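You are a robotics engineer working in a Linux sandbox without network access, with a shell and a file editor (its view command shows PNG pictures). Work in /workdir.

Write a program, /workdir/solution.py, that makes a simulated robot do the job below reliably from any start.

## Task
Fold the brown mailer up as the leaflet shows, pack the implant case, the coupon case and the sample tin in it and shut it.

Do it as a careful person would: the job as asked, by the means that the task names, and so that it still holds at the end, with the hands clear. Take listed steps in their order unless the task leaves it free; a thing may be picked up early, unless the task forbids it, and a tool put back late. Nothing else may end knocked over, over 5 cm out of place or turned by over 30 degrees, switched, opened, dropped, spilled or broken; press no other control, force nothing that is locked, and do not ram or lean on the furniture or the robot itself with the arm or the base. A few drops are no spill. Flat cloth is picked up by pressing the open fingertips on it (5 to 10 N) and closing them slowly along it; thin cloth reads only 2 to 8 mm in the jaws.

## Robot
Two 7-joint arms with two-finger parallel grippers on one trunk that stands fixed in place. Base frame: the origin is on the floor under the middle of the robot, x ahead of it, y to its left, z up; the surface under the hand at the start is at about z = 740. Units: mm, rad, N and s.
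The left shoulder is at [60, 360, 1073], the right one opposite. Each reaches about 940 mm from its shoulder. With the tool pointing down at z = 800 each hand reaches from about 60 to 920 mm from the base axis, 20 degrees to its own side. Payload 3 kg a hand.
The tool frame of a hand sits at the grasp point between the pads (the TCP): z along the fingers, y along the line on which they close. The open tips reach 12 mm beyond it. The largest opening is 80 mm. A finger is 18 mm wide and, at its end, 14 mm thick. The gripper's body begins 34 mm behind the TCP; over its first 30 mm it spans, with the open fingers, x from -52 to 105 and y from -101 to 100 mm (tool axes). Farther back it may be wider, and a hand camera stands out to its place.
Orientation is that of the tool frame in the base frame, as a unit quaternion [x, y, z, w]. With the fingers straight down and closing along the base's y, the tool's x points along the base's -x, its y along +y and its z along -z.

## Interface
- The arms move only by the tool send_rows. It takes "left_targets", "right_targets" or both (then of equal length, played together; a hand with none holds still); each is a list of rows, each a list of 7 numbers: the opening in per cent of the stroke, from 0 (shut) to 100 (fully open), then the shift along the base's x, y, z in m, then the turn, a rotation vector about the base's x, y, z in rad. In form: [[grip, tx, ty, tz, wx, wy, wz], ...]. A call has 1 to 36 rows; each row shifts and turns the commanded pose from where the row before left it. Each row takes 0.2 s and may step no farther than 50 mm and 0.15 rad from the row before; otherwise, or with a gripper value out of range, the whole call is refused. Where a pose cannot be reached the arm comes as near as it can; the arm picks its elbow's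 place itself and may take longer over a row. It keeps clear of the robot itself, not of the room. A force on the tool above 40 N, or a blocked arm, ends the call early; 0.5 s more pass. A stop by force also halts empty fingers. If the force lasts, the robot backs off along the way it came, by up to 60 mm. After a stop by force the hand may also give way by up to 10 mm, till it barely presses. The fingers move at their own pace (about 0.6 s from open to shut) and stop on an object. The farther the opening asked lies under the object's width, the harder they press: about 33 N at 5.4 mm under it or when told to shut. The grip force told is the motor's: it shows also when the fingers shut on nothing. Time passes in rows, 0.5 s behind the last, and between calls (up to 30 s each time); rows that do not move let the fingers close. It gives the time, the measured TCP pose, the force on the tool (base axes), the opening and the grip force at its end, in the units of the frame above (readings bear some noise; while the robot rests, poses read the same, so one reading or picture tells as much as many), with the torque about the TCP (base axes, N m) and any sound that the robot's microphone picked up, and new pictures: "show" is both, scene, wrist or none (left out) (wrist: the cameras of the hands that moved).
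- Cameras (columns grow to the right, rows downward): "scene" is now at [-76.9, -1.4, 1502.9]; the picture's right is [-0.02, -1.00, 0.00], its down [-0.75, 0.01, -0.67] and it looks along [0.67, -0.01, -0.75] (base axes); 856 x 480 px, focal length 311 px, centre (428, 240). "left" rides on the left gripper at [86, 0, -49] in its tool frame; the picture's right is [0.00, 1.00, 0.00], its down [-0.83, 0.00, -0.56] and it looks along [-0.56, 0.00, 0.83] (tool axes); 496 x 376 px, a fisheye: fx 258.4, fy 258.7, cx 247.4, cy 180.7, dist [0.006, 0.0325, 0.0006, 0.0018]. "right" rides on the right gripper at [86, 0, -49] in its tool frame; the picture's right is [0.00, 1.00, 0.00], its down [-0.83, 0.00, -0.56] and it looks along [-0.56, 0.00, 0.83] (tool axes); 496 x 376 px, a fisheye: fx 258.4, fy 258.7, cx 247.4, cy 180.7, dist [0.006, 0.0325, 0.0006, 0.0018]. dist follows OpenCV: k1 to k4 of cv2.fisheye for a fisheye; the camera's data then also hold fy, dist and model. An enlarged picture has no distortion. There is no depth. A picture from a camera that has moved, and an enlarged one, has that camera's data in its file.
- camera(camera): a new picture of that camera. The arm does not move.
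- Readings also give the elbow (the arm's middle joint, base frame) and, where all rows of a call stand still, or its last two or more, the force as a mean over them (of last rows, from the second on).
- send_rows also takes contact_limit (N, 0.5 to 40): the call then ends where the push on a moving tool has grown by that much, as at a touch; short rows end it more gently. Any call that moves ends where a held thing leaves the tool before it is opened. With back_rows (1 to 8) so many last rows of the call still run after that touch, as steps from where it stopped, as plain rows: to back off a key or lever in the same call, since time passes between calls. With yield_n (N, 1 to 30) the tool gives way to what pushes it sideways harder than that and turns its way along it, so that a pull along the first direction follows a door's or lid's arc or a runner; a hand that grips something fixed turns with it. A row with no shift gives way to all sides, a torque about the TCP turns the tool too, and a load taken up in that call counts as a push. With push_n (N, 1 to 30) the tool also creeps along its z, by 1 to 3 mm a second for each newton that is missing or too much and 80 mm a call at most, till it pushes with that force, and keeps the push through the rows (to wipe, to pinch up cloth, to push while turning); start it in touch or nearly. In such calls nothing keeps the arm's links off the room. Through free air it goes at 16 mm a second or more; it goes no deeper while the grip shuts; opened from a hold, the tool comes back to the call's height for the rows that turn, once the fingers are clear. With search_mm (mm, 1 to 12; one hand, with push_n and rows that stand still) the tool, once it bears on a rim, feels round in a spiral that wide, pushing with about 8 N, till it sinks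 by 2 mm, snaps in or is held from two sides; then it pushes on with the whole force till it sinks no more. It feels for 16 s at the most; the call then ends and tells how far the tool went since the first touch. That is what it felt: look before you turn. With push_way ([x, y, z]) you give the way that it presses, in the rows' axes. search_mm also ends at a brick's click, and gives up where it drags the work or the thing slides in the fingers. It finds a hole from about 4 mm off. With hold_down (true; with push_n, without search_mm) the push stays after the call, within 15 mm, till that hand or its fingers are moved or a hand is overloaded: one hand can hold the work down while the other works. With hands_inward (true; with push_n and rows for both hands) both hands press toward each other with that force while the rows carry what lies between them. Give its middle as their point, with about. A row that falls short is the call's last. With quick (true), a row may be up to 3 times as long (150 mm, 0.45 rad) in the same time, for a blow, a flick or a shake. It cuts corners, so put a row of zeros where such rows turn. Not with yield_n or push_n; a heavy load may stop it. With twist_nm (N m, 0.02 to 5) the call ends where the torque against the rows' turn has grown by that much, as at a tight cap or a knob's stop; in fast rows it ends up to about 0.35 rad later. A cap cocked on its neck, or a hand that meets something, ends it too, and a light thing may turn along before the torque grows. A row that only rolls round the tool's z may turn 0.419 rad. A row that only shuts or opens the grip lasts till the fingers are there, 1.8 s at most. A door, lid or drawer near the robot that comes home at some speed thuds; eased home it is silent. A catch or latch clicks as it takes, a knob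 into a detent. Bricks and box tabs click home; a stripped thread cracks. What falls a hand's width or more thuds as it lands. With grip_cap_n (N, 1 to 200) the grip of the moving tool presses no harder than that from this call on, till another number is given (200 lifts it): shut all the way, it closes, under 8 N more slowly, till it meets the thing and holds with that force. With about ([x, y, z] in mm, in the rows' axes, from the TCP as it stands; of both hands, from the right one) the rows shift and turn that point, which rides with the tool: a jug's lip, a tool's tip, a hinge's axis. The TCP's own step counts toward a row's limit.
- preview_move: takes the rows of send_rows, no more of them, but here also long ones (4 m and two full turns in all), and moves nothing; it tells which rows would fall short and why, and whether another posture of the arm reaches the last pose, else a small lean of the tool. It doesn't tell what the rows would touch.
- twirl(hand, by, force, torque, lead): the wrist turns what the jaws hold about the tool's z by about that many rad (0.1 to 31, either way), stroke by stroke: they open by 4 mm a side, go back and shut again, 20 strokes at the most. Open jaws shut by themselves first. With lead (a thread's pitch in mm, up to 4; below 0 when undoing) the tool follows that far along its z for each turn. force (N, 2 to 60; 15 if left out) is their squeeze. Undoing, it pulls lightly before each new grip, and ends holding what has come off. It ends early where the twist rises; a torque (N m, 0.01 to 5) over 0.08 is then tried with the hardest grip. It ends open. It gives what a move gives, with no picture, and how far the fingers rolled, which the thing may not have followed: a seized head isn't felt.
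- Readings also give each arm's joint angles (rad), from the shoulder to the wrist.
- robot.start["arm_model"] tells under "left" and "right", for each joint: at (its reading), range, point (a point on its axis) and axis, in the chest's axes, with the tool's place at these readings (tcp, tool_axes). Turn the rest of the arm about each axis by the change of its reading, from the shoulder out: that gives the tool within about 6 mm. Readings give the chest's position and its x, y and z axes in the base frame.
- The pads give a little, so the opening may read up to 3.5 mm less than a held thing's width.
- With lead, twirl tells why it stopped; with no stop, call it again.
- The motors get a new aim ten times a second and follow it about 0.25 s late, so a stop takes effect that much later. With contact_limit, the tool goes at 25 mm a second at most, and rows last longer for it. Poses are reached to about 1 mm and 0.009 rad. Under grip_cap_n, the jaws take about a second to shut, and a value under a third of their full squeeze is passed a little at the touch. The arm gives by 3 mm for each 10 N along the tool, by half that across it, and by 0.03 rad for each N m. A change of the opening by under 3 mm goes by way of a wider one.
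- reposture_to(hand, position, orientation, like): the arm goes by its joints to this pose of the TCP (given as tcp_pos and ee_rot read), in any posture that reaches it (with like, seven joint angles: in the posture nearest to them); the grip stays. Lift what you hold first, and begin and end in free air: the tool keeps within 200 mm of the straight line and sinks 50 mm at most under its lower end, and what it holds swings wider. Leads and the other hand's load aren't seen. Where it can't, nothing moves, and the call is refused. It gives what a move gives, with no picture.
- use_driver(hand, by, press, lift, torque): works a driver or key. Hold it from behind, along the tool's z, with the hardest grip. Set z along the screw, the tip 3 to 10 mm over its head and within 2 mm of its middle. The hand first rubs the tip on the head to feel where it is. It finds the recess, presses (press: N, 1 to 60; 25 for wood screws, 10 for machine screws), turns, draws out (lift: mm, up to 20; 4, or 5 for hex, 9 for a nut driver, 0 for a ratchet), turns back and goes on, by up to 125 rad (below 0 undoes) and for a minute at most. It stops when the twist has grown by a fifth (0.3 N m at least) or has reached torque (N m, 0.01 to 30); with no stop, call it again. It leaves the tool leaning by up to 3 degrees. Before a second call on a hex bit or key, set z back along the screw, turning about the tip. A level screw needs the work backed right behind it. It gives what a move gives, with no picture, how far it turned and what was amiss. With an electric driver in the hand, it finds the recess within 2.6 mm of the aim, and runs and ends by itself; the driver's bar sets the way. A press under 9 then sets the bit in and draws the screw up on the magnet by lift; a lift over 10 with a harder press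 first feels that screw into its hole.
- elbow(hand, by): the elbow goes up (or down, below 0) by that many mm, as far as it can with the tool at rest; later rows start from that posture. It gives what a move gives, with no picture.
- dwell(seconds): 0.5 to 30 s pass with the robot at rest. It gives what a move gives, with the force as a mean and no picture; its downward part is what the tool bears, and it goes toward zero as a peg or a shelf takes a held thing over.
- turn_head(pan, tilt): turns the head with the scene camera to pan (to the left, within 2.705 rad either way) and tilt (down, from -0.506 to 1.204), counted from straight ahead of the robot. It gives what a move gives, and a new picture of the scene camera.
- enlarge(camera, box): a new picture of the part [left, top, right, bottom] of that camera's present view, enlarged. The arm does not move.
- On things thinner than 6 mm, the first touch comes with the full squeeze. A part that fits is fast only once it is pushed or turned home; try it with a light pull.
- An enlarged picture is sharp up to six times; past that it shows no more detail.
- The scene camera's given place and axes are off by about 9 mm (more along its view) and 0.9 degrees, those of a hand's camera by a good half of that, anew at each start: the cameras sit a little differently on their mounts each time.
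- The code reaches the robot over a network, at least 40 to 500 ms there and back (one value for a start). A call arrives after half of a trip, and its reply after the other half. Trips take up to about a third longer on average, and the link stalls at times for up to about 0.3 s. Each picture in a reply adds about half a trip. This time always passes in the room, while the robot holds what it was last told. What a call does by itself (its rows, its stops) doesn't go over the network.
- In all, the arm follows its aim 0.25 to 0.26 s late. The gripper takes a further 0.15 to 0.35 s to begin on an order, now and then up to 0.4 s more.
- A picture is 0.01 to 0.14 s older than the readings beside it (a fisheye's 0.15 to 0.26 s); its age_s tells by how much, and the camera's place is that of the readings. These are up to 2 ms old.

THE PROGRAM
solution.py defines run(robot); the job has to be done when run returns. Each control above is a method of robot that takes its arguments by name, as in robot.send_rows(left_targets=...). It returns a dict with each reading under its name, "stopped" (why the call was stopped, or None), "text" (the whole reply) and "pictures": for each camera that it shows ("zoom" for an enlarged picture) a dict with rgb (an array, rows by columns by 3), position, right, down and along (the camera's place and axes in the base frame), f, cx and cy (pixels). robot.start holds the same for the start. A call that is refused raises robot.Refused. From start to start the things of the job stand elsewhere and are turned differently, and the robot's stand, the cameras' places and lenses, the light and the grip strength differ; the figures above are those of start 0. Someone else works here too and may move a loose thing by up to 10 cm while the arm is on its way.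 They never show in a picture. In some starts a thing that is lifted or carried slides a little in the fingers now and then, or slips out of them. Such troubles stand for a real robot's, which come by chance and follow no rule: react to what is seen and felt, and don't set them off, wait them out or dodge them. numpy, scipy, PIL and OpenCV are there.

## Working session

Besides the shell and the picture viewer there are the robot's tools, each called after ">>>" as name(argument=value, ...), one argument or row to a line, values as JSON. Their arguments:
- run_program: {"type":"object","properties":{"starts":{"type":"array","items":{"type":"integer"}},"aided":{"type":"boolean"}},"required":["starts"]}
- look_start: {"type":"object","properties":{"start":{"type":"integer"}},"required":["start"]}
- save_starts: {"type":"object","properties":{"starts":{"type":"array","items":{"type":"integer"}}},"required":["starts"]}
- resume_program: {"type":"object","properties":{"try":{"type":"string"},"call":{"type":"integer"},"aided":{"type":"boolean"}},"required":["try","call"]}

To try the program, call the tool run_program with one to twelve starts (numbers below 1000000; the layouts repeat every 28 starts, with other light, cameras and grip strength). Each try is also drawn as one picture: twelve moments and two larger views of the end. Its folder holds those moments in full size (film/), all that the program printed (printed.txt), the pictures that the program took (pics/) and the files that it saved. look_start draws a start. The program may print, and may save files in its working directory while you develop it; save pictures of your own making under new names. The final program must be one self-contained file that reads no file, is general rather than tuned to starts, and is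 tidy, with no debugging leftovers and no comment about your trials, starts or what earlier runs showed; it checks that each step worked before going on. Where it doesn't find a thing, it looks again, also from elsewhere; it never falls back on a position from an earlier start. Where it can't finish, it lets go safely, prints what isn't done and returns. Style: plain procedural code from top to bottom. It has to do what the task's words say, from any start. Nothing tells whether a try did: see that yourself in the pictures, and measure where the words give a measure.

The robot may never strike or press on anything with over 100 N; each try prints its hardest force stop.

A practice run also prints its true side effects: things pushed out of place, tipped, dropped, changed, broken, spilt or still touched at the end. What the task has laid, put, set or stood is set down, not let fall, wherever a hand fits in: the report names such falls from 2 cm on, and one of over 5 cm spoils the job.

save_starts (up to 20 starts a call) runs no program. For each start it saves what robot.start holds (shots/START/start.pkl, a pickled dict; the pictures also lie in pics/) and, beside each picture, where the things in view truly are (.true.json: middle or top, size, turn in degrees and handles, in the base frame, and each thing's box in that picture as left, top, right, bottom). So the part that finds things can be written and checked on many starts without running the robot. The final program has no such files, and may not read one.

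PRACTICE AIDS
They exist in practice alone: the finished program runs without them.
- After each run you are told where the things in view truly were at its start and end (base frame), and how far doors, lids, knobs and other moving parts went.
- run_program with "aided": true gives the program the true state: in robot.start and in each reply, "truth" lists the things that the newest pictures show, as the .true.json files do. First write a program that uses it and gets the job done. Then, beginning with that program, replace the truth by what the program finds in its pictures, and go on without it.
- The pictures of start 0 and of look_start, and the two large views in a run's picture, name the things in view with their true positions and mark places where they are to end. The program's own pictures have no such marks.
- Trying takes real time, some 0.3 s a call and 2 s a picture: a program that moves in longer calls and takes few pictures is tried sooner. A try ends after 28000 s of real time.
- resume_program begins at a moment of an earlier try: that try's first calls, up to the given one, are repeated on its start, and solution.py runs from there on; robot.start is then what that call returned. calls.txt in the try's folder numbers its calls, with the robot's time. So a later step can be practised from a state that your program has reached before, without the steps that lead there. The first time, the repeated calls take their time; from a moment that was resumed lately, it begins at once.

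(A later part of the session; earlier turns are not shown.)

```bash
cd /workdir; cat runs/107_start28/log.txt | cut -c1-200 | head -40; ls runs/107_start28; W=220 ./lg 107_start30 14 15 | head -120
```

```text
== step 1 find the blank and the things call 0 real 0
#1 t=2 rest:472 repost |l [-399.9  -70.1  247.9] F[-0.1  0.3  0.4] w79.8 |r [254.4  -8.2 304.8] F[ 0.5 -0.2 -0.8] w79.9
#2 t=5 rest:472 repost |l [-399.7  -70.1  248. ] F[ 0.4 -0.3  0.6] w79.8 |r [400.  -70.3 247.7] F[-0.2  0.2  0.4] w79.9
#3 t=6 measure_room:1061 turn_h |l [-399.8  -70.   247.9] F[-0.8  0.3 -0.7] w79.8 |r [400.1 -70.2 247.8] F[-0.4  0.4 -0.5] w79.9
#4 t=10 calibrate:747 repost |l [-44.4 -66.  237.9] F[-0.2 -0.2  0.4] w79.8 |r [370.4 136.  247.9] F[-0.1 -0.1  0.6] w79.9
#5 t=11 calibrate:748  |l [-44.2 -66.  238.2] F[ 0.8  0.4 -0.5] w79.8 |r [370.5 136.1 247.8] F[0.4 0.2 0.6] w79.9
#6 t=15 calibrate:747 repost |l [104.7  73.5 237.2] F[-0.6 -0.2 -0.9] w79.8 |r [370.5 136.1 247.8] F[-0.  -0.6 -0.2] w79.9
#7 t=16 calibrate:748  |l [104.6  73.5 237.6] F[0.4 0.3 0. ] w79.8 |r [370.4 136.  247.9] F[-0.1 -0.7 -1.2] w79.9
#8 t=20 rest:472 repost |l [-168.5 -455.3  247.5] F[-0.3 -0.2 -0.5] w79.8 |r [370.4 135.9 247.9] F[1.  0.2 1.1] w79.9
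#9 t=24 calibrate:747 repost |l [-168.7 -455.1  247.6] F[0.8 0.6 0. ] w79.8 |r [101.9  94.1 237.8] F[0.1 1.1 0.2] w79.9
#10 t=24 calibrate:748  |l [-168.7 -455.1  247.6] F[0.4 0.7 0.2] w79.8 |r [101.8  93.9 237.8] F[ 0.1 -0.5 -0.1] w79.9
#11 t=28 rest:472 repost |l [-168.7 -455.1  247.5] F[-0.3 -0.7  0.1] w79.8 |r [370.2 136.3 247.8] F[ 0.5  0.7 -0.3] w79.9
#12 t=28 calibrate:750 enlarg 
  !! the views do not agree
#13 t=30 measure_room:1061 turn_h |l [-168.6 -455.   247.6] F[ 0.2  0.2 -0.2] w79.8 |r [370.2 136.4 247.7] F[-0.1 -0.2  0.1] w79.9
#14 t=34 calibrate:747 repost |l [-44.2 -66.1 237.7] F[ 0.4 -0.8 -0.8] w79.8 |r [370.2 136.4 247.7] F[ 0.6 -0.2  1.1] w79.9
#15 t=35 calibrate:748  |l [-44.3 -66.2 237.9] F[0.2 0.6 0.2] w79.8 |r [370.3 136.5 247.7] F[-0.2  0.2 -0.2] w79.9
#16 t=40 calibrate:747 repost |l [105.   73.8 237.9] F[-0.9  0.2  0.7] w79.8 |r [370.3 136.5 247.6] F[-0.1  0.1  0. ] w79.9
#17 t=41 calibrate:748  |l [105.1  73.6 237.6] F[-0.4  0.3 -0.3] w79.8 |r [370.1 136.5 247.7] F[0.1 0.2 0.4] w79.9
#18 t=44 rest:472 repost |l [-168.3 -455.5  248.1] F[-0.7 -0.7  0.3] w79.8 |r [370.  136.4 247.7] F[-0.4  0.5  0.1] w79.9
#19 t=48 calibrate:747 repost |l [-168.6 -455.1  248. ] F[ 0.2 -0.7 -0.3] w79.8 |r [101.7  93.9 238. ] F[-0.6  0.   0. ] w79.9
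#20 t=49 calibrate:748  |l [-168.6 -455.1  248. ] F[-0.1  0.5  0. ] w79.8 |r [102.   94.  238.1] F[ 0.5  0.5 -0.3] w79.9
#21 t=53 rest:472 repost |l [-168.4 -455.   248. ] F[-0.4  0.1  0.2] w79.8 |r [370.3 135.6 247.6] F[ 0.4  1.1 -1.3] w79.9
#22 t=53 calibrate:750 enlarg 
  !! the views do not agree
#23 t=55 measure_room:1061 turn_h |l [-168.6 -455.1  248. ] F[ 0.2 -0.3 -0.2] w79.8 |r [370.3 135.7 247.7] F[-0.2 -0.2  0.4] w79.9
#24 t=59 calibrate:747 repost |l [-44.7 -66.  237.4] F[-0.5  0.5  0.1] w79.8 |r [370.3 135.5 247.5] F[-0.6  0.   0. ] w79.9
#25 t=60 calibrate:748  |l [-44.8 -66.2 237.6] F[ 0.1 -0.6  0.3] w79.8 |r [370.2 135.4 247.5] F[ 1.1  0.5 -0.4] w79.9
#26 t=64 calibrate:747 repost |l [105.3  73.7 237.4] F[ 0.   0.9 -0.9] w79.8 |r [370.3 135.4 247.5] F[ 0.  -0.4 -0.4] w79.9
#27 t=65 calibrate:748  |l [105.1  73.6 237.3] F[-0.2 -0.2 -0.9] w79.8 |r [370.3 135.4 247.5] F[-0.6 -0.3  0.2] w79.9
#28 t=69 rest:472 repost |l [-169.5 -454.7  247.9] F[-0.  -0.6 -0.1] w79.8 |r [370.2 135.4 247.5] F[0.3 0.6 0.6] w79.9
#29 t=72 calibrate:747 repost |l [-169.4 -454.5  247.9] F[-0.   0.4 -1.2] w79.8 |r [101.8  94.3 237.5] F[ 0.2 -0.3  0. ] w79.9
#30 t=73 calibrate:748  |l [-169.5 -454.4  247.9] F[0.8 0.5 0.2] w79.8 |r [101.4  93.6 237.5] F[-0.7 -0.3 -0.4] w79.9
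#31 t=77 rest:472 repost |l [-169.4 -454.7  247.7] F[0.6 0.1 1.4] w79.8 |r [370.4 135.1 247.4] F[ 0.6 -0.2 -0.2] w79.9
#32 t=77 calibrate:750 enlarg 
  !! the views do not agree
  !! the views do not agree
calls.txt
film
film.png
joints.txt
log.txt
pics
printed.txt
solution.py
state_01.pkl
view_003.pkl
view_005.pkl
view_007.pkl
view_010.pkl
view_012.pkl
view_013.pkl
view_015.pkl
view_017.pkl
view_020.pkl
view_022.pkl
view_023.pkl
view_025.pkl
view_027.pkl
view_030.pkl
view_032.pkl
== step 14 lock the left wall call 259 real 486
#261 lock_left_wall:1444 |l [-61.6 -51.9 28.4] F[-0.2 -1.3 -0.4] w2.7 |r [95.5 43.9 51.2] F[0.2 0.1 0.4] w48.2
#262 lock_left_wall:1445 |l [-61.6 -51.8 28.3] F[0.5 0.4 0.2] w2.7 |r [89.6 43.8 50.7] F[1. -0.8 1.1] w2.7
#263 lock_left_wall:1447 |l [-61.8 -52.1 28.3] F[-0.9 0.1 -0.2] w2.7 |r [89.3 35.4 49.1] F[1.9 -0.1 -0.5] w2.7
#268 lock_left_wall:1450 |l [-397.8 -62.1 247.8] F[0.3 0.1 0.7] w27.8 |r [89.2 35.6 49. ] F[2.3 -3.1 8.1] w2.8
 share 0.89/322 at 492 4 -91 err u0.5 v0.1 yaw-0.3 F=90/95 B=67/68 Lid=-52/-52 eBL=73/73 eFR=94/97 eBR=90/90 oR=37/37
#271 stand_side_wall:1393 |l [-261.2 -28.9 52.7] F[0.1 -0.8 -0.6] w45.7 |r [90.6 36.1 48.8] F[1.1 -1.6 7.7] w2.8
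#272 stand_side_wall:1394 |l [-127. -29.4 128.4] F[-0.9 -0. 0.9] w45.4 |r [90.4 36.2 48.7] F[0.4 -0.2 7.6] w2.8
#273 lock_left_wall:1454 |l [-127.1 -29.4 128.3] F[-0.4 0.3 0.8] w45.4 |r [90.5 19.7 38.6] F[0.1 1.1 6.5] w2.8
#274 lock_left_wall:1455 |l [-127.2 -29.5 128.3] F[-0.3 -0.3 -0.2] w45.4 |r [90.4 19.7 38.5] F[1.6 -2.6 11.3] w2.8
#275 roll_side_wall:1406 |l [-75.5 -27.9 74.4] F[-0.9 0.4 1.2] w45.3 |r [90.2 19.8 38.4] F[1.8 -1.7 12.4] w2.8
#276 roll_side_wall:1407 |l [-80.2 -27.6 31.8] F[0.5 0. 1.6] w29.9 |r [90.1 19.8 38.4] F[-0.8 -2. 10.7] w2.8
#277 roll_side_wall:1408 |l [-80.1 -27.5 31.6] F[1.1 0.4 0.6] w29.9 |r [90.7 19. 38.4] F[0.7 -0.3 3. ] w2.8
#278 latch_side_wall:1418 |l [-91.5 -32.2 38.9] F[3.5 2.2 -2.6] w9.5 |r [88.7 18.1 38.9] F[-2.6 -2.2 5.7] w2.8
#279 latch_side_wall:1421 |l [-91.3 -31.1 33.9] F[2.9 1.4 -1.1] w9.4 |r [89. 18.2 38.8] F[-4.1 -1.8 3.9] w2.8
#280 latch_side_wall:1421 |l [-91.6 -30.8 32.5] F[0.6 -0.2 7.3] w9.4 |r [89.2 18.1 38.8] F[-3.6 -1.6 4.5] w2.8
#281 latch_side_wall:1421 |l [-91.5 -30.6 32.2] F[0.8 -2. 14.3] w9.4 |r [89.3 18.1 38.8] F[-3.3 -0.4 4.8] w2.8
#282 latch_side_wall:1421 |l [-91.4 -31.3 26.8] F[-0.7 0.7 0.3] w9.5 |r [89.5 18. 38.9] F[0.3 0.2 0.5] w2.8 > ['heard: click', 'stopped in row 3 (left hand): the held thing left the tool; the commanded pose is now the me
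#283 latch_side_wall:1421 |l [-91.3 -31.3 26.7] F[-2.5 -3.3 13. ] w9.5 |r [89.4 18.2 38.9] F[0.5 0.4 -0.3] w2.8
#284 latch_side_wall:1421 |l [-91.1 -31.2 26.6] F[-3.4 -4.8 22.3] w9.5 |r [89.4 18.2 39.1] F[-0.3 1.2 -0.3] w2.8
#285 latch_side_wall:1424 |l [-82. -31.5 32. ] F[-1.4 -0.5 -0.4] w28.9 |r [89.7 18.4 38.9] F[1.9 0. 1. ] w2.8
#286 latch_side_wall:1418 |l [-91.4 -31.3 41.1] F[-0.6 -1.7 -3.4] w9.6 |r [89.5 18.6 39.8] F[1.6 1.2 1.7] w2.5
#287 latch_side_wall:1421 |l [-90.4 -31.4 36.2] F[-2. -1.9 0.2] w9.5 |r [90. 18.5 39.1] F[1.8 1.7 -0.1] w2.4
#288 latch_side_wall:1421 |l [-90.5 -31.5 33.7] F[-1.6 -3.3 4.5] w9.5 |r [89.9 18.7 39. ] F[2.7 1.4 0. ] w2.4
#289 latch_side_wall:1421 |l [-90.5 -31.4 31.6] F[-2.6 -5.5 9.8] w9.5 |r [90.2 18.9 39.2] F[2.4 3.3 -0.2] w2.4
#290 latch_side_wall:1421 |l [-90.3 -31.4 31.6] F[-3.8 -5.4 18.3] w9.5 |r [90.2 18.9 39.3] F[2.9 2.6 0.6] w2.4
#291 latch_side_wall:1421 |l [-90.3 -30.6 26.8] F[-3.2 -2.6 15.2] w9.6 |r [90.3 18.8 39.2] F[2.8 2.6 -0.1] w2.4
#292 latch_side_wall:1424 |l [-81.4 -31. 32.8] F[-2.6 -1.6 0. ] w28.6 |r [89.9 18.4 39. ] F[2.5 0.7 -0.5] w2.4
#293 latch_side_wall:1418 |l [-90.7 -30.6 42.9] F[0.1 -0.6 -3. ] w9.5 |r [89.4 18.6 39.7] F[-0.3 1.4 1.1] w2.7
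#294 latch_side_wall:1421 |l [-90.5 -31. 38.1] F[0.9 0.4 0.2] w9.4 |r [89.6 18.5 39.2] F[-1.3 0.3 0.3] w2.7
#295 latch_side_wall:1421 |l [-91.1 -31.1 34.6] F[-1.5 -1.3 2.2] w9.4 |r [89.9 19. 38.8] F[0.7 0.7 0.7] w2.6
#296 latch_side_wall:1421 |l [-90.8 -31. 34.4] F[-2.6 -5.7 11.7] w9.4 |r [90. 18.9 39. ] F[1.4 1.4 -0.1] w2.6
#297 latch_side_wall:1421 |l [-90.3 -30.6 31.6] F[-3.7 -2.9 15.7] w9.5 |r [90.1 18.9 39. ] F[1.3 0.5 0.2] w2.6
#298 latch_side_wall:1421 |l [-90.4 -30.2 29.1] F[-2.3 -3.5 15.6] w9.4 |r [90.1 18.9 39.1] F[2.4 0.7 0.4] w2.6
#299 latch_side_wall:1424 |l [-81.3 -30.8 36.2] F[-1.5 -0. -0.2] w28.8 |r [89.9 18.7 38.9] F[0.4 0.2 0.7] w2.6
#300 latch_side_wall:1418 |l [-91.1 -30.7 44.3] F[-1.4 0.2 -2.8] w9.7 |r [89.5 18.6 39.4] F[0.7 0.2 1. ] w2.6
#301 latch_side_wall:1421 |l [-90.9 -30.3 39.2] F[-1.3 -1.2 0.1] w9.6 |r [89.9 18.3 38.8] F[0.9 0.4 0.9] w2.4
#302 latch_side_wall:1421 |l [-91.1 -31. 36. ] F[-1.3 -2.8 3.1] w9.6 |r [89.9 18.4 38.8] F[1.4 1.7 -0.3] w2.4
#303 latch_side_wall:1421 |l [-90.8 -31. 35.7] F[-3. -4.2 14.9] w9.7 |r [89.9 18.4 38.8] F[2.2 1.5 -0.2] w2.4
#304 latch_side_wall:1421 |l [-90.7 -30.4 32.4] F[-3.9 -2.9 14.8] w9.6 |r [90. 18.4 38.9] F[3. 1.3 0.5] w2.4
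#305 latch_side_wall:1421 |l [-91. -30.1 29.2] F[-3.7 -2.1 15.6] w9.6 |r [90. 18.3 38.9] F[2.5 1.7 -0.5] w2.4
#306 latch_side_wall:1424 |l [-81.1 -30.8 35.8] F[-0.7 -0.1 -1.2] w28.6 |r [89.7 18.1 38.8] F[0.9 0.7 -0.8] w2.4
#307 latch_side_wall:1418 |l [-91.7 -31.2 44.3] F[-1.4 -1.8 0.2] w9.5 |r [90.1 18.6 38.8] F[1.6 1.7 -0.1] w2.4
#308 latch_side_wall:1421 |l [-90.7 -31.4 43.3] F[-4.3 -4.4 12.1] w9.5 |r [90.4 18.9 38.8] F[3. 2.7 -0.3] w2.4
#309 latch_side_wall:1421 |l [-90.7 -31.3 43.3] F[-5. -8.8 22.3] w9.5 |r [90.4 18.8 38.9] F[2.6 2.7 -1.4] w2.4
#310 latch_side_wall:1421 |l [-90.6 -29.5 36.6] F[-5.8 -3.4 15. ] w9.6 |r [90.6 19.1 39.1] F[3.5 3.5 -0.6] w2.4
#311 latch_side_wall:1421 |l [-90.7 -29.2 33.6] F[-4.5 -1.8 15.4] w9.6 |r [90.6 19.1 39.1] F[2.8 2.4 -0.9] w2.4
#312 latch_side_wall:1421 |l [-90.5 -28.7 30.4] F[-4.5 -2.2 16. ] w9.6 |r [90.7 19. 39.2] F[3.8 3. -0.3] w2.4
#313 latch_side_wall:1424 |l [-81.8 -30.5 37.3] F[-1.4 -0.9 -1.6] w28.4 |r [89.8 18.4 39. ] F[1.6 0.3 0.2] w2.4
#314 latch_side_wall:1418 |l [-90.5 -31.2 44.8] F[-1.6 -2.3 1.2] w9.5 |r [90.2 18.9 38.9] F[3.1 2.3 0.7] w2.4
#315 latch_side_wall:1421 |l [-90.2 -30.9 44.7] F[-3.6 -3.2 16.1] w9.5 |r [90.3 19. 39.1] F[2.5 2. 0.3] w2.4
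#316 latch_side_wall:1421 |l [-90.3 -29.7 40.8] F[-4.4 -3.6 15.2] w9.6 |r [90.2 19. 38.9] F[1.6 1.4 0.7] w2.4
#317 latch_side_wall:1421 |l [-90.3 -29.2 37.3] F[-6.2 -2.6 16.1] w9.6 |r [90.2 19. 38.7] F[2.9 1.6 -0.3] w2.4
#318 latch_side_wall:1421 |l [-90.3 -28.9 33.9] F[-3.4 -0.8 15.3] w9.6 |r [90.2 19. 38.9] F[3.2 2.4 0.6] w2.4
#319 latch_side_wall:1421 |l [-90.3 -28.9 30.8] F[-4.6 -0.6 15.8] w9.6 |r [90.2 19.1 38.9] F[2. 2.5 0.5] w2.4
#320 latch_side_wall:1424 |l [-80.8 -31.7 37.3] F[-3.5 -1.1 -1.1] w29.1 |r [90. 18.7 38.8] F[2.7 0.9 0.6] w2.4
#321 latch_side_wall:1418 |l [-90.8 -31.5 44.3] F[-1.3 -0.7 -1.8] w9.5 |r [89.4 18.7 39.4] F[1.2 1. 2.3] w2.7
#322 latch_side_wall:1421 |l [-90.3 -31.5 37.9] F[-0.7 -0.9 0.7] w9.4 |r [90. 18.5 38.8] F[0.9 0.5 0.4] w2.6
#323 latch_side_wall:1421 |l [-90.9 -30.6 35.4] F[-1.5 -2.2 3.3] w9.4 |r [90.1 18.9 38.7] F[1.2 1.1 -0.8] w2.6
#324 latch_side_wall:1421 |l [-91. -30.5 34.7] F[-1.8 -4.6 11.8] w9.4 |r [90.1 18.8 38.8] F[2. 2.3 -1.5] w2.6
#325 latch_side_wall:1421 |l [-90.7 -30.1 32.7] F[-5.9 -3.8 15. ] w9.5 |r [90.2 18.8 38.7] F[1.8 1.8 -1.1] w2.6
#326 latch_side_wall:1421 |l [-90.7 -29.8 29.4] F[-2.6 -1.3 15.5] w9.4 |r [90.3 18.8 38.8] F[1.9 1.8 0. ] w2.6
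#327 latch_side_wall:1424 |l [-81. -30.7 36.7] F[-2.3 -0.9 0.1] w28.7 |r [90.1 18.6 38.8] F[1.9 0.2 0. ] w2.6
#328 latch_side_wall:1418 |l [-90.6 -30.8 43.8] F[0.4 -1.2 -3.5] w9.6 |r [89.6 18.6 39.3] F[-1.1 -0.3 1.9] w2.8
#329 latch_side_wall:1421 |l [-91.1 -31.1 39.1] F[1.3 -0.2 -0.7] w9.6 |r [89.5 18.3 38.8] F[-1.3 -1.2 0.1] w2.8
#330 latch_side_wall:1421 |l [-90.5 -31.6 36.4] F[-0.8 0.4 6.5] w9.5 |r [89.9 18.6 38.7] F[0.3 0.7 -0.8] w2.6
#331 latch_side_wall:1421 |l [-90.3 -31.6 36.4] F[-2.6 -2.6 14.5] w9.5 |r [90. 18.5 38.8] F[0.8 1.7 0.1] w2.6
#332 latch_side_wall:1421 |l [-90. -31.4 35.9] F[-3.4 -5.5 24. ] w9.5 |r [90. 18.4 38.8] F[1.8 1.1 -1.5] w2.6
#333 latch_side_wall:1421 |l [-90. -30.3 29.1] F[-3.6 -2.7 14. ] w9.6 |r [90.2 18.5 38.8] F[1.4 0.8 0.3] w2.6
#334 latch_side_wall:1424 |l [-80.3 -31. 36.3] F[-2.8 -1.4 0. ] w29 |r [90.1 18.6 38.8] F[0.9 1.3 0.2] w2.6
#335 latch_side_wall:1427 |l [-80.3 -30.2 99.1] F[0. 0. 0.2] w28.5 |r [89.8 18.5 38.8] F[-0.2 -0.2 -0.5] w2.7
 share 0.75/393 at 498 8 -94 err u0.8 v-0.9 yaw0.5 eFL=90/90 eBL=90/90 oL=90/90 tL=92/81 iL=88/99 eFR=94/97 oR=36/36
 !! the left wall is not locked
 share 0.76/394 at 498 8 -94 err u0.9 v-0.8 yaw0.5 eFL=90/90 eBL=90/90 oL=90/90 tL=92/81 iL=88/99 eFR=94/97 oR=36/36
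#346 pinch_front:1284 |l [-61.7 -44.4 28.5] F[0.9 -0.3 -0.2] w72.5 |r [411.6 -35.8 247.3] F[-1.2 -0.6 0. ] w27.6
#347 pinch_front:1285 |l [-60.9 -51.5 28.6] F[-0.5 -0.4 0.3] w2.4 |r [411.6 -35.9 247.3] F[0.8 -0.2 -0.2] w27.6
#349 lock_left_wall:1444 |l [-60.9 -51.6 28.5] F[0.3 0.1 -0.1] w2.4 |r [95.8 20.1 39.3] F[-0. -0.7 -0.3] w47.5
#350 lock_left_wall:1445 |l [-61.1 -51.7 28.4] F[-0.4 0.1 0.3] w2.4 |r [89.9 21.3 39.9] F[0.9 0.3 0.1] w2.8
#351 lock_left_wall:1447 |l [-59.5 -49.1 33. ] F[1.1 2.7 8.3] w2.4 |r [87.8 33.4 46.7] F[-2.7 -3.3 -3. ] w2.7
#357 lock_left_wall:1450 |l [-385.2 -98.2 248.1] F[0.2 0.4 0. ] w27.7 |r [88.7 35.7 45.8] F[1.5 -1.2 8.9] w2.7
 share 0.61/257 at 512 9 -94 err u1.2 v-4.6 yaw-1.3 tilt3 F=86/96 B=82/52 Lid=-76/-53 eBL=90/91 iL=95/99 eFR=94/97 eBR=90/89 oR=36/35
#360 stand_side_wall:1393 |l [-151.4 -28.7 127.5] F[0. 0. -0.7] w45.6 |r [90.9 21.3 45.8] F[1.7 -0.2 8.5] w2.7
#361 stand_side_wall:1394 |l [-127. -28.1 128.3] F[-0.7 0.4 -1.1] w45.6 |r [90.9 21.3 45.8] F[0.8 0.8 7.4] w2.8
#362 lock_left_wall:1454 |l [-127. -28.1 128.7] F[0.3 0.1 0.4] w45.6 |r [90.1 10.4 37.8] F[0. 5.9 22.2] w2.8
#363 lock_left_wall:1455 |l [-127. -28.1 128.8] F[-0.5 -0.5 0.9] w45.6 |r [90.8 7.9 37.9] F[1.5 0.9 12.7] w2.7
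#364 roll_side_wall:1406 |l [-74.3 -28.3 75.1] F[-0.1 -0. 0. ] w45.6 |r [90.8 7.9 37.9] F[2.1 1.2 13.2] w2.7
#365 roll_side_wall:1407 |l [-81.1 -27.8 31.9] F[0. -0.3 -0.8] w29.5 |r [91.3 7.8 37.9] F[1.9 0.9 13.3] w2.7
#366 roll_side_wall:1408 |l [-81.3 -27.6 32. ] F[0.4 0.6 0.9] w29.5 |r [91.5 6. 37.8] F[0.3 -0.2 2.4] w2.7
#367 latch_side_wall:1418 |l [-90.1 -31.7 40.1] F[0.9 -0.2 -1.9] w9.7 |r [90.4 5.7 37.9] F[-1.1 0.3 3.6] w2.6
#368 latch_side_wall:1421 |l [-89.9 -30.8 35.5] F[2.1 0.8 -0.1] w9.6 |r [90.7 5.9 37.8] F[-1.7 0.6 3. ] w2.6
#369 latch_side_wall:1421 |l [-89.9 -30.8 35.3] F[1.7 -2.2 8.9] w9.6 |r [90.7 5.9 37.8] F[-2.5 0.7 2.2] w2.6
#370 latch_side_wall:1421 |l [-89.9 -30.5 33.7] F[0.6 -2.9 15.9] w9.6 |r [90.8 5.9 37.8] F[-3. 1.4 2. ] w2.6
#371 latch_side_wall:1421 |l [-90. -30.2 30.1] F[1.3 -0.6 16.3] w9.6 |r [90.8 5.8 37.8] F[-3.1 1.8 1.6] w2.6
#372 latch_side_wall:1421 |l [-89.9 -29.8 27.4] F[0.4 -1.6 18.6] w9.6 |r [90.9 5.8 37.8] F[-2.5 0.8 1.7] w2.6
#373 latch_side_wall:1424 |l [-80.5 -31.4 33.7] F[-1.7 -1.2 -0.9] w28.8 |r [91.7 6.2 37.9] F[0.6 0.4 3.1] w2.2
#374 latch_side_wall:1418 |l [-90.3 -31.9 42.6] F[1.4 -0.8 -1.5] w9.7 |r [90.6 6.1 38. ] F[-1.9 -0.4 3.1] w2.5
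#375 latch_side_wall:1421 |l [-90.5 -30.7 38. ] F[0.2 -0.5 2.3] w9.7 |r [91. 6.2 37.9] F[-1.7 0.8 2.6] w2.5
#376 latch_side_wall:1421 |l [-90.3 -30.6 37.9] F[-0.5 -2.9 12.1] w9.7 |r [91.1 6.1 37.9] F[-2. 1.6 2.5] w2.5
#377 latch_side_wall:1421 |l [-89.9 -30.1 35.9] F[-2.5 -1.9 15.9] w9.8 |r [91.1 6. 37.7] F[-1.8 0.3 2.8] w2.5
#378 latch_side_wall:1421 |l [-90. -29.8 31.6] F[-2.6 -1.4 16.7] w9.8 |r [91.2 6. 37.7] F[-0.3 0.4 3.6] w2.5
#379 latch_side_wall:1421 |l [-89.5 -29.8 29. ] F[-1.7 -0.2 15. ] w9.7 |r [91.3 5.9 37.7] F[-0. -1.1 3.2] w2.5
#380 latch_side_wall:1424 |l [-80.5 -30.8 35.1] F[-0.5 -0. 1. ] w28.7 |r [91.4 6.3 37.7] F[0.8 0.1 4.3] w2.7
#381 latch_side_wall:1418 |l [-90.7 -30.8 43.7] F[0.2 -1. -2.1] w10 |r [90.6 6.2 37.8] F[-1.8 0.8 3.3] w2.7
#382 latch_side_wall:1421 |l [-90.9 -29.9 39.8] F[0.3 -1.2 3.3] w9.8 |r [90.6 6. 37.7] F[-2.3 0.1 2.2] w2.7
#383 latch_side_wall:1421 |l [-90.7 -29.9 39.7] F[-1.1 -0.3 11.3] w9.8 |r [90.7 6.1 37.7] F[-2.8 0.2 2.2] w2.7
#384 latch_side_wall:1421 |l [-90.7 -29.6 37. ] F[-2.1 -3.5 15.9] w9.8 |r [90.8 6.1 37.7] F[-2.8 1.9 1.6] w2.7
#385 latch_side_wall:1421 |l [-90.4 -29.1 33. ] F[-1.4 -1.7 16.2] w9.8 |r [90.9 6. 37.7] F[-1.8 0.6 2.6] w2.7
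#386 latch_side_wall:1421 |l [-90.2 -29. 30.5] F[-1. -2.1 15.5] w9.8 |r [91. 6. 37.7] F[-2.3 0.5 2. ] w2.7
#387 latch_side_wall:1424 |l [-80.5 -31. 36.7] F[-0.3 -0.2 -0.1] w28.6 |r [91.3 6.2 37.6] F[-0. 0.1 3.1] w2.7
#388 latch_side_wall:1418 |l [-90.1 -30.1 45.8] F[0. -0.5 -0.3] w10 |r [91.1 6.1 37.6] F[-0.1 1.3 3.8] w2.7
#389 latch_side_wall:1421 |l [-89.4 -29.4 44. ] F[-1.7 -3.9 11.3] w9.6 |r [91.2 6.2 37.6] F[-0.4 1.6 2.1] w2.7
#390 latch_side_wall:1421 |l [-89.5 -29.2 41.5] F[-0.5 -3. 15.9] w9.6 |r [91.3 6.2 37.6] F[0.2 1.7 2.5] w2.7
#391 latch_side_wall:1421 |l [-89.7 -29.1 37.2] F[0.5 -1.2 13.9] w9.5 |r [91.4 6. 37.6] F[0.2 0.7 3.1] w2.3
#392 latch_side_wall:1421 |l [-89.7 -28.8 34.7] F[0.3 -1.2 14.3] w9.5 |r [91.4 6. 37.6] F[0.3 1.4 2.9] w2.3
#393 latch_side_wall:1421 |l [-89.8 -28.5 32.4] F[-0.1 -0.9 14.8] w9.5 |r [91.4 6. 37.6] F[0.4 -0.3 2.3] w2.3
#394 latch_side_wall:1424 |l [-80.7 -30.5 38. ] F[-1.5 -0.7 -0.2] w28.6 |r [91.5 6.3 37.6] F[1.3 0.8 2.7] w2.3
#395 latch_side_wall:1418 |l [-90.3 -30.8 45. ] F[1.6 -0.6 -1.6] w9.7 |r [90.7 6.1 37.7] F[-1.1 0.5 3.3] w2.7
#396 latch_side_wall:1421 |l [-90.9 -29.9 41.1] F[1.8 -0.4 3.2] w9.7 |r [90.7 6.2 37.6] F[-2.2 0.3 2.7] w2.7
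#397 latch_side_wall:1421 |l [-90.6 -29.8 41.1] F[-0.6 -2. 14.9] w9.6 |r [90.8 6.1 37.6] F[-3.3 1.4 1.9] w2.7
#398 latch_side_wall:1421 |l [-90.2 -29.5 37.5] F[-0.3 -0.4 16. ] w9.7 |r [91. 6.1 37.6] F[-2.3 0.4 1.7] w2.7
```

```bash
cd /workdir; W=220 ./lg 107_start34 21 | head -120; grep -h SPY runs/107_*/log.txt | grep -e tuck_in -e bend_tuck -e square
```

```text
== step 21 shut the lid call 391 real 742
 share 0.79/352 at 503 5 -91 err u-0.6 v-1.9 yaw0.2 eFL=89/90 eBL=89/90 oL=90/90 tL=94/94 iL=85/85 eFR=89/81 wR=-0/-6 oR=90/90 tR=94/94 iR=85/85
#394 pinch_lid:1250 |l [-67.6 127.4 120.6] F[-0.2 0.6 -0.2] w79.7 |r [406.7 -64.7 247.5] F[0.3 -0.4 0.5] w59.8
#395 pinch_lid:1251 |l [-67.3 127.3 121.3] F[0.7 -0.3 2.7] w2.7 |r [406.8 -64.6 247.5] F[-1.1 -0.4 0. ] w59.8
#396 fold_wings:1570 |l [-67.8 54.5 161. ] F[2. -1.7 19.3] w2.7 |r [406.8 -65. 247.6] F[-0.8 -0. 0.3] w59.8
#398 stroke_wing:1550 |l [-68. 54.5 161. ] F[1.5 -1.3 19.2] w2.7 |r [119.6 116.2 132.1] F[0.3 0.4 0.4] w55.8
#399 stroke_wing:1551 |l [-68.3 54.5 161. ] F[0.8 -0.2 18.9] w2.7 |r [80.1 57.5 130.9] F[3.2 0.6 -0.8] w55.8
 SPY stroke_wing ('right',) -> None box[-2.6 -3. ] yaw-1 wR=100.5 wL=-0.2 T=2.1 Lid=-0.2 B=88.5
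#401 fold_wings:1574 |l [-68.6 55.1 161. ] F[0.5 0.7 18.5] w2.7 |r [57.2 52.7 130.6] F[-0.9 -1.5 0. ] w5.3
#402 release_lid:1256 |l [-68.8 55.4 160.9] F[0.5 -0.5 0.3] w48.2 |r [58.4 53.5 130.6] F[0.5 0.8 0.4] w4.9
#403 release_lid:1257 |l [-144.1 55.2 221.1] F[0.1 -0.1 0.6] w48.2 |r [58.3 53.5 130.6] F[1.2 -0.3 -0.7] w4.9
#405 stroke_wing:1550 |l [-120.3 117.4 129.6] F[-0.9 -0.4 0.5] w56.3 |r [58.2 53.5 130.6] F[-1.2 -1.2 0.7] w4.8
#406 stroke_wing:1551 |l [-78.5 57.7 129.8] F[-2.5 -0.6 1.2] w56.3 |r [59.3 53.7 130.6] F[1.5 -0.6 -0.3] w5
 SPY stroke_wing ('left',) -> None box[-0.7 1.1] yaw-1 wR=172 wL=104.5 Lid=1.6 T=1
#408 fold_wings:1582 |l [-77.9 28. 124.6] F[-1. -0.5 -0.4] w56.3 |r [57.8 26. 123.2] F[2.6 0.7 0.8] w4.9
#409 leave_wing:1558 |l [-187.5 27.7 125.1] F[-0.1 0.2 -0.1] w56.3 |r [57.4 25.6 123.2] F[0.7 -0.2 2.4] w4.9
 SPY leave_wing ('left', 78) -> None box[-2.7 2. ] yaw-2 wR=172 Lid=29.5 T=1 wL=85.9 B=87.8
#413 bend_tuck:1605 |l [-5.3 36.7 219.4] F[0.3 -0.5 -0.5] w45.2 |r [57.5 25.8 123.1] F[0.6 -1.3 2.3] w4.8
#414 bend_tuck:1606 |l [-3. -6.9 152.3] F[0.2 -6.5 16.7] w44.9 |r [59.3 28.2 121.9] F[2.3 5.3 -1.1] w4.9
 SPY bend_tuck () -> None box[-0.8 8.1] yaw-4 T=73.6 wR=172 Lid=33.4 wL=86.6 B=86.6
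#416 tuck_in:1613 |l [-6. -6.1 144. ] F[-0.2 -1.7 1.5] w45 |r [57.3 25.5 123.3] F[-0.3 0.1 0.1] w55.8
#417 leave_wing:1558 |l [-5.8 -6.1 143.9] F[-0.3 -0.6 2. ] w45.1 |r [166.9 29.3 124.1] F[0.3 0.3 -0.7] w55.8
 SPY leave_wing ('right', 58) -> None box[-3.2 23. ] yaw-3 T=61.8 Lid=43.3 wR=103.3 wL=88.1 F=87
#419 tuck_in:1615 |l [-5.9 -6.1 143.9] F[-0.2 -0.5 1.7] w45.1 |r [88. -7.2 85.3] F[0.6 -0.5 0.1] w48.1
#420 tuck_in:1616 |l [-5.9 -6.1 143.9] F[-1.2 -1.2 1.7] w45.1 |r [88.1 -7.1 82.1] F[0. -0.1 -0.1] w48.1
#421 tuck_in:1616 |l [-5.9 -6.1 143.9] F[-0.3 -1. 1.8] w45.1 |r [88. -7.4 80. ] F[-0.1 0.8 2.9] w47.8
#422 tuck_in:1616 |l [-5.9 -6.2 143.8] F[0. -1.4 0.9] w45.1 |r [88. -7.4 79.3] F[0.5 -0.1 9.7] w47.8
#423 tuck_in:1618 |l [-5.1 -12.7 91.6] F[-1.1 -1.1 2.6] w45.8 |r [88. -7.2 79. ] F[0.6 1.9 9.7] w48.2
#424 tuck_in:1620 |l [-5. -33.5 79.4] F[-3.3 -2.2 5.3] w44.8 |r [88. -7.2 78.9] F[1.1 0.4 10.3] w48.2
#425 tuck_in:1621 |l [-5. -33.6 77.4] F[-2.1 -1.9 8.9] w45.1 |r [88.1 -7.2 78.9] F[0.8 1.9 9.9] w48.2
 SPY tuck_in () -> None box[-3.2 25. ] yaw-5 T=26.1 wR=103.3 F=87 Lid=86.9
#427 square_front_wall:1627 |l [-29.7 -88.3 58.1] F[-0.5 -1.1 0.9] w0.5 |r [88. -7.4 78.3] F[0.9 0.6 9.5] w48.1
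#428 square_front_wall:1628 |l [-29.5 -76.5 57.6] F[0. -1.5 0.6] w0.5 |r [87.8 -7.2 78.4] F[1.3 0.4 9.6] w47.9
#429 square_front_wall:1629 |l [-29. -63.7 58.7] F[-0.1 -2.8 2.9] w0.5 |r [87.8 -7.4 78.3] F[1.3 1. 10.2] w48.3
#430 square_front_wall:1630 |l [-29.8 -88.7 57.4] F[0.7 -0.6 0.6] w0.5 |r [87.8 -7.4 78.3] F[1.6 1. 10.9] w48.3
 SPY square_front_wall () -> None box[-4.2 25. ] yaw-5 wR=103.2 F=87 T=49.2 Lid=56.4 wL=88.4
 share 0.95/228 at 530 8 -95 err u-0.8 v-2 yaw-0.5 eFL=89/90 eBL=89/90 wL=88/90 oL=90/90 tL=93/94 iL=86/85 eFR=89/83 wR=103/103 oR=90/90 tR=94/94 iR=86/85
#441 lid_is_down:1637 |l [-230.2 2.4 103.7] F[0.5 -0.6 -0.2] w80.1 |r [416. -60.4 247.7] F[-0.2 0.3 0.3] w48.1
 SPY lid_is_down () -> False box[-0.8 -2. ] yaw-1 wL=88.3 wR=103.1
 !! the lid has sprung up
 share 0.95/229 at 530 8 -95 err u-1 v-1.8 yaw-0.5 eFL=89/90 eBL=89/90 wL=88/90 oL=90/90 tL=93/94 iL=86/85 eFR=89/84 wR=103/103 oR=90/90 tR=94/94 iR=86/85
 !! the wings are in the way of a new hold on the lid
 share 0.95/228 at 530 8 -95 err u-1 v-1.8 yaw-0.5 eFL=89/90 eBL=89/90 wL=88/90 oL=90/90 tL=93/94 iL=86/85 eFR=89/84 wR=103/103 oR=90/90 tR=94/94 iR=86/85
 !! the wings are in the way of a new hold on the lid
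 share 0.95/228 at 530 8 -95 err u-1 v-1.8 yaw-0.5 eFL=89/90 eBL=89/90 wL=88/90 oL=90/90 tL=93/94 iL=86/85 eFR=89/84 wR=103/103 oR=90/90 tR=94/94 iR=86/85
 !! the wings are in the way of a new hold on the lid
   SPY bend_tuck () -> None  box[-1.7  4.2] yaw-2 T=87.9 wR=172.0 Lid=30.9 wL=86.4 B=88.0
   SPY tuck_in () -> None  box[-1.7  5.2] yaw-1 Lid=92.1 wR=103.3 T=87.1 F=88.3 wL=89.1
   SPY square_front_wall () -> None  box[-1.7  6.2] yaw-2 wR=103.2 F=91.1 T=87.4 Lid=92.1
   SPY bend_tuck () -> None  box[-1.1  5.1] yaw-1 T=88.5 wR=172.0 Lid=30.6 wL=86.3 B=88.3
   SPY tuck_in () -> None  box[-1.1  6.1] yaw-1 Lid=93.8 T=85.2 wR=103.3 F=84.7 wL=89.1
   SPY square_front_wall () -> None  box[-2.1  6.1] yaw-1 wR=103.2 F=90.0 T=85.5 Lid=93.8
   SPY bend_tuck () -> None  box[-2.3  3.1] yaw-2 T=90.9 wR=172.0 Lid=30.5 wL=86.2 B=87.5
   SPY tuck_in () -> None  box[-2.3  4.1] yaw-2 Lid=91.4 wR=103.3 T=87.4 F=84.9 wL=89.1
   SPY square_front_wall () -> None  box[-2.3  4.1] yaw-2 wR=103.3 F=90.2 T=88.0 Lid=91.4
   SPY bend_tuck () -> None  box[0.1 4.1] yaw-2 T=87.1 wR=172.0 Lid=30.8 wL=86.4 B=88.1
   SPY tuck_in () -> None  box[0.1 6.1] yaw-2 wR=103.3 T=87.1 Lid=91.4 F=84.8 wL=89.0
   SPY square_front_wall () -> None  box[0.1 7.1] yaw-2 wR=103.3 F=89.3 T=87.8 Lid=91.3
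   SPY bend_tuck () -> None  box[-0.8  8.1] yaw-4 T=73.6 wR=172.0 Lid=33.4 wL=86.6 B=86.6
   SPY tuck_in () -> None  box[-3.2 25. ] yaw-5 T=26.1 wR=103.3 F=87.0 Lid=86.9
   SPY square_front_wall () -> None  box[-4.2 25. ] yaw-5 wR=103.2 F=87.0 T=49.2 Lid=56.4 wL=88.4
   SPY bend_tuck () -> None  box[-0.1  2.5] yaw-2 T=88.9 wR=172.0 Lid=31.3 wL=86.2 B=87.1
   SPY tuck_in () -> None  box[-0.1  3.5] yaw-2 wR=103.3 Lid=92.5 T=86.1 F=84.7 wL=89.1
   SPY square_front_wall () -> None  box[-0.1  3.5] yaw-2 wR=103.2 F=89.7 T=86.8 Lid=92.4
   SPY bend_tuck () -> None  box[-2.5  4.5] yaw-2 T=88.7 wR=172.0 Lid=31.3 wL=86.3 B=87.4
   SPY tuck_in () -> None  box[-2.5  5.5] yaw-2 Lid=92.0 wR=103.2 T=86.9 F=84.8 wL=89.1
   SPY square_front_wall () -> None  box[-2.5  7.5] yaw-3 wR=103.2 F=88.9 T=87.4 Lid=91.9
   SPY bend_tuck () -> None  box[-1.8  3.3] yaw-3 T=87.9 wR=172.0 Lid=31.9 wL=86.3 B=86.9
   SPY tuck_in () -> None  box[-1.8  5.3] yaw-2 wR=103.3 Lid=92.1 T=86.6 F=84.8 wL=89.1
   SPY square_front_wall () -> None  box[-1.8  5.3] yaw-3 wR=103.2 F=90.9 T=87.3 Lid=92.1
   SPY bend_tuck () -> None  box[-2.9  5.8] yaw-3 T=87.2 wR=172.0 Lid=29.5 wL=86.2 B=89.0
   SPY tuck_in () -> None  box[-2.9  7.8] yaw-2 T=84.9 wR=103.3 Lid=93.9 F=84.7
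   SPY square_front_wall () -> None  box[-3.   8.8] yaw-2 wR=103.2 F=88.2 T=85.2 Lid=93.9
```

```bash
cd /workdir; for s in 29 31 32 33 34 36 37 38 39; do echo "# $s"; W=150 ./lg 107_start$s 21 | grep -e share -e fold_wings:1570 -e 'bend_tuck:1606' -e 'tuck_in:1613' -e 'SPY leave' -e 'SPY bend' | head -7; done; ls runs/107_start34/view_4*; ls runs/107_start33/view_4*
```

```text
# 29
 share 0.75/348 at 497 7 -89 err u-0.8 v0.2 yaw0.2 eFL=89/90 eBL=89/90 oL=90/90 tL=94/94 iL=85/85 eFR=89/90 wR=-0/5 oR=90/90 tR=94/94 iR=85/85
#422 fold_wings:1570 |l [-67.8 54.4 160.7] F[0.8 0.6 13.9] w2.8 |r [406.2 -73. 247.9] F[0.5 1.1 0.2] w60.4
 SPY leave_wing ('left', 78) -> None box[-0.7 3.2] yaw-2 wR=172 Lid=29.5 T=1 B=88.1 wL=85.9
#440 bend_tuck:1606 |l [-5.3 -5.4 143.8] F[0.1 1.6 1.8] w46.1 |r [56.9 25.7 122.9] F[0.4 -1.4 0.4] w5.5
 SPY bend_tuck () -> None box[-1.7 4.2] yaw-2 T=87.9 wR=172 Lid=30.9 wL=86.4 B=88
#442 tuck_in:1613 |l [-5.4 -5.9 143.9] F[0.5 -1.3 2. ] w45.7 |r [57.2 25.7 122.9] F[0.4 -0.5 -1.3] w55.9
 SPY leave_wing ('right', 58) -> None box[-1.7 4.2] yaw-1 T=86.5 Lid=31.5 wR=103.4 wL=86.5 F=88.5 B=88
# 31
 share 0.80/346 at 492 3 -91 err u-0 v0.1 yaw-0.4 eFL=89/90 eBL=89/90 oL=90/90 tL=94/94 iL=85/85 eFR=89/90 wR=-0/-7 oR=90/90 tR=94/94 iR=85/85
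#369 fold_wings:1570 |l [-67.6 55.3 160.5] F[1.4 -0.9 13.5] w2.8 |r [404. -58.1 247.6] F[-0.5 0.3 -0.1] w60.7
 SPY leave_wing ('left', 78) -> None box[-0.1 4.1] yaw-1 wR=172 Lid=29.2 T=1 B=88.4 wL=86
#387 bend_tuck:1606 |l [-4.4 -4.9 143.5] F[-0.1 1.2 1.7] w45.8 |r [58.3 26.2 122.6] F[-0.8 -1.1 1.4] w5.3
 SPY bend_tuck () -> None box[-1.1 5.1] yaw-1 T=88.5 wR=172 Lid=30.6 wL=86.3 B=88.3
#389 tuck_in:1613 |l [-4.7 -5.2 143.8] F[1.3 -0.8 1.3] w45.6 |r [59.2 26.3 122.5] F[1.1 0.5 -0.3] w56
 SPY leave_wing ('right', 58) -> None box[-1.1 6.1] yaw-1 T=86.6 Lid=31.4 wR=103.4 wL=86.5 F=86.3 B=88.3
# 32
 share 0.77/346 at 494 7 -91 err u-0.2 v0.1 yaw0.1 eFL=89/90 eBL=89/90 oL=90/90 tL=94/94 iL=85/85 eFR=89/90 wR=-0/5 oR=90/90 tR=95/94 iR=85/85
#391 fold_wings:1570 |l [-66.8 55.2 160.9] F[2.7 -0.3 14.4] w2.8 |r [407.8 -56.2 247.8] F[0.3 -0.2 0.5] w60.2
 SPY leave_wing ('left', 78) -> None box[-1.3 1.1] yaw-2 wR=172 Lid=29.8 T=0.5 B=87.5 wL=85.8
#409 bend_tuck:1606 |l [-5.1 -4.6 143.5] F[0.8 1.4 0.7] w46 |r [57.1 24.9 122.8] F[-0.4 -1.1 0.5] w5
 SPY bend_tuck () -> None box[-2.3 3.1] yaw-2 T=90.9 wR=172 Lid=30.5 wL=86.2 B=87.5
#411 tuck_in:1613 |l [-5.2 -5.5 143.7] F[-0.5 -0.9 1.9] w45.7 |r [57.1 25.2 123.1] F[0.5 0.2 -0.9] w55.8
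 SPY leave_wing ('right', 58) -> None box[-2.3 3.1] yaw-2 T=88 Lid=31.6 wR=103.4 wL=86.4 F=86.5 B=87.5
# 33
 share 0.75/349 at 498 8 -90 err u0.1 v-0.9 yaw-0.2 eFL=89/90 eBL=89/90 oL=90/90 tL=94/94 iL=85/85 eFR=89/82 wR=0/-6 oR=90/90 tR=94/94 iR=85/85
#400 fold_wings:1570 |l [-67.8 54.8 160.5] F[0.7 0.9 9.9] w2.7 |r [408. -69.5 247.4] F[0.7 0.2 -0.3] w59.9
 SPY leave_wing ('left', 78) -> None box[0.1 3.1] yaw-2 wR=172 Lid=29.8 T=0.8 B=88.3 wL=86.2
#418 bend_tuck:1606 |l [-4.6 -5.6 144.7] F[1.8 1.1 1.5] w45.2 |r [57.9 24.6 122.4] F[-0.3 -1.9 0.1] w5
 SPY bend_tuck () -> None box[0.1 4.1] yaw-2 T=87.1 wR=172 Lid=30.8 wL=86.4 B=88.1
#420 tuck_in:1613 |l [-5.3 -5.8 144.5] F[0.1 -2. 0.9] w45.5 |r [58.1 24.2 122.5] F[0.7 -0.4 -0.4] w56
 SPY leave_wing ('right', 58) -> None box[0.1 5.1] yaw-2 T=85.5 Lid=31.7 wL=86.5 wR=103.4 F=87.6 B=88.1
# 34
 share 0.79/352 at 503 5 -91 err u-0.6 v-1.9 yaw0.2 eFL=89/90 eBL=89/90 oL=90/90 tL=94/94 iL=85/85 eFR=89/81 wR=-0/-6 oR=90/90 tR=94/94 iR=85/85
#396 fold_wings:1570 |l [-67.8 54.5 161. ] F[2. -1.7 19.3] w2.7 |r [406.8 -65. 247.6] F[-0.8 -0. 0.3] w59.8
 SPY leave_wing ('left', 78) -> None box[-2.7 2. ] yaw-2 wR=172 Lid=29.5 T=1 wL=85.9 B=87.8
#414 bend_tuck:1606 |l [-3. -6.9 152.3] F[0.2 -6.5 16.7] w44.9 |r [59.3 28.2 121.9] F[2.3 5.3 -1.1] w4.9
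 SPY bend_tuck () -> None box[-0.8 8.1] yaw-4 T=73.6 wR=172 Lid=33.4 wL=86.6 B=86.6
#416 tuck_in:1613 |l [-6. -6.1 144. ] F[-0.2 -1.7 1.5] w45 |r [57.3 25.5 123.3] F[-0.3 0.1 0.1] w55.8
 SPY leave_wing ('right', 58) -> None box[-3.2 23. ] yaw-3 T=61.8 Lid=43.3 wR=103.3 wL=88.1 F=87
# 36
 share 0.77/338 at 498 11 -92 err u0.1 v-0.5 yaw0.3 eFL=89/90 eBL=89/90 oL=90/90 tL=94/94 iL=85/85 eFR=89/90 wR=-0/-8 oR=90/90 tR=94/94 iR=85/85
#401 fold_wings:1570 |l [-67.9 55. 161.2] F[1.5 0.2 11.5] w2.7 |r [413.7 -51.2 247.8] F[-0.9 -0.2 0.4] w59.8
 SPY leave_wing ('left', 78) -> None box[-0. 1.5] yaw-2 wR=172 Lid=30.6 T=0.9 B=87.1 wL=86.1
#419 bend_tuck:1606 |l [-5.3 -4.8 144.2] F[-0.4 0.1 0.6] w44.9 |r [58.4 25. 122.6] F[-0.1 0.7 0.4] w5.3
 SPY bend_tuck () -> None box[-0.1 2.5] yaw-2 T=88.9 wR=172 Lid=31.3 wL=86.2 B=87.1
#421 tuck_in:1613 |l [-5.2 -4.8 144.6] F[-0.4 -0. 1.4] w45 |r [58.7 24.8 122.6] F[0.5 -0.2 -0.2] w56.2
 SPY leave_wing ('right', 58) -> None box[-0.1 2.5] yaw-2 T=88 Lid=31.5 wL=86.3 wR=103.4 F=86 B=87.1
# 37
 share 0.87/356 at 500 2 -90 err u-0.5 v-0.5 yaw-0.2 eFL=89/82 eBL=89/83 oL=90/90 tL=94/94 iL=85/85 eFR=89/90 wR=-0/-7 oR=90/90 tR=94/94 iR=85/85
#389 fold_wings:1570 |l [-67.6 55. 160. ] F[1.5 -0.2 9.4] w2.4 |r [401.3 -71.8 248.2] F[0.1 0.3 -1.2] w59.9
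 SPY leave_wing ('left', 78) -> None box[-2.5 3.5] yaw-2 wR=172 Lid=30.5 T=0.7 B=87.5 wL=86.2
#407 bend_tuck:1606 |l [-5.2 -4.4 143.8] F[-0.4 3.4 2.7] w45.7 |r [57.9 25.5 122.6] F[0.8 -2.5 0.3] w4.7
 SPY bend_tuck () -> None box[-2.5 4.5] yaw-2 T=88.7 wR=172 Lid=31.3 wL=86.3 B=87.4
#409 tuck_in:1613 |l [-4.7 -5.1 143.9] F[0.1 -1.2 2.5] w45.2 |r [58.3 26.2 122.8] F[-0.3 -0.7 0. ] w55.6
 SPY leave_wing ('right', 58) -> None box[-2.5 4.5] yaw-2 T=86.2 Lid=32.5 wR=103.4 wL=86.5 F=87.4 B=87.4
# 38
 share 0.81/354 at 497 2 -91 err u1.3 v-1.6 yaw0.1 eFL=89/90 eBL=89/90 oL=90/90 tL=94/94 iL=85/85 eFR=89/82 wR=-0/-7 oR=90/90 tR=94/94 iR=85/85
#384 fold_wings:1570 |l [-67.3 55.1 160.5] F[1.4 0. 10.7] w2.6 |r [403.2 -58.8 247.8] F[-1.1 0.2 0.6] w60
 SPY leave_wing ('left', 78) -> None box[-1.8 3.3] yaw-3 wR=172 Lid=30.5 T=1.1 B=87.3 wL=86.1
#402 bend_tuck:1606 |l [-5.6 -4.4 144.1] F[-1.4 0.1 1.1] w45.8 |r [57.3 25.2 122.4] F[-0. 0.1 -0.3] w4.7
 SPY bend_tuck () -> None box[-1.8 3.3] yaw-3 T=87.9 wR=172 Lid=31.9 wL=86.3 B=86.9
#404 tuck_in:1613 |l [-5.3 -4.7 144.5] F[-0.4 -2.2 2. ] w45.5 |r [57.9 25.4 122.4] F[0.3 0.2 0.2] w56.4
 SPY leave_wing ('right', 58) -> None box[-1.8 4.3] yaw-3 T=85.5 Lid=32.9 wR=103.4 wL=86.5 F=87.3 B=86.9
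# 39
 share 0.81/349 at 503 3 -92 err u-0.7 v-0.1 yaw-0.3 eFL=90/90 eBL=89/90 oL=90/90 tL=94/94 iL=85/85 eFR=89/82 wR=-0/-8 oR=90/90 tR=94/94 iR=85/85
#375 fold_wings:1570 |l [-66.9 53.8 161.3] F[2.7 -1.1 12.7] w2.5 |r [405.2 -60.8 247.9] F[0.8 -0.6 0.5] w60.4
 SPY leave_wing ('left', 78) -> None box[-2.8 4.8] yaw-3 wR=172 Lid=28.3 T=0.6 wL=85.9 B=89
#393 bend_tuck:1606 |l [-4.8 -4.9 145.6] F[0.4 2. 2.2] w45.7 |r [56.5 25.4 122.8] F[-1.2 -2.1 0.7] w5.2
 SPY bend_tuck () -> None box[-2.9 5.8] yaw-3 T=87.2 wR=172 Lid=29.5 wL=86.2 B=89
#395 tuck_in:1613 |l [-4.5 -6.3 145. ] F[1.2 -1.4 1.8] w45 |r [57.4 25.3 122.5] F[-0. 0.4 0.1] w55.6
 SPY leave_wing ('right', 58) -> None box[-2.9 7.8] yaw-2 T=82.4 Lid=32 wR=103.4 wL=86.8 F=88 B=89
runs/107_start34/view_400.pkl
runs/107_start34/view_407.pkl
runs/107_start34/view_410.pkl
runs/107_start34/view_415.pkl
runs/107_start34/view_418.pkl
runs/107_start34/view_426.pkl
runs/107_start34/view_431.pkl
runs/107_start34/view_439.pkl
runs/107_start34/view_441.pkl
runs/107_start34/view_445.pkl
runs/107_start34/view_446.pkl
runs/107_start34/view_447.pkl
runs/107_start34/view_448.pkl
runs/107_start33/view_404.pkl
runs/107_start33/view_411.pkl
runs/107_start33/view_414.pkl
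runs/107_start33/view_419.pkl
runs/107_start33/view_422.pkl
runs/107_start33/view_431.pkl
runs/107_start33/view_436.pkl
runs/107_start33/view_444.pkl
runs/107_start33/view_446.pkl
runs/107_start33/view_450.pkl
```

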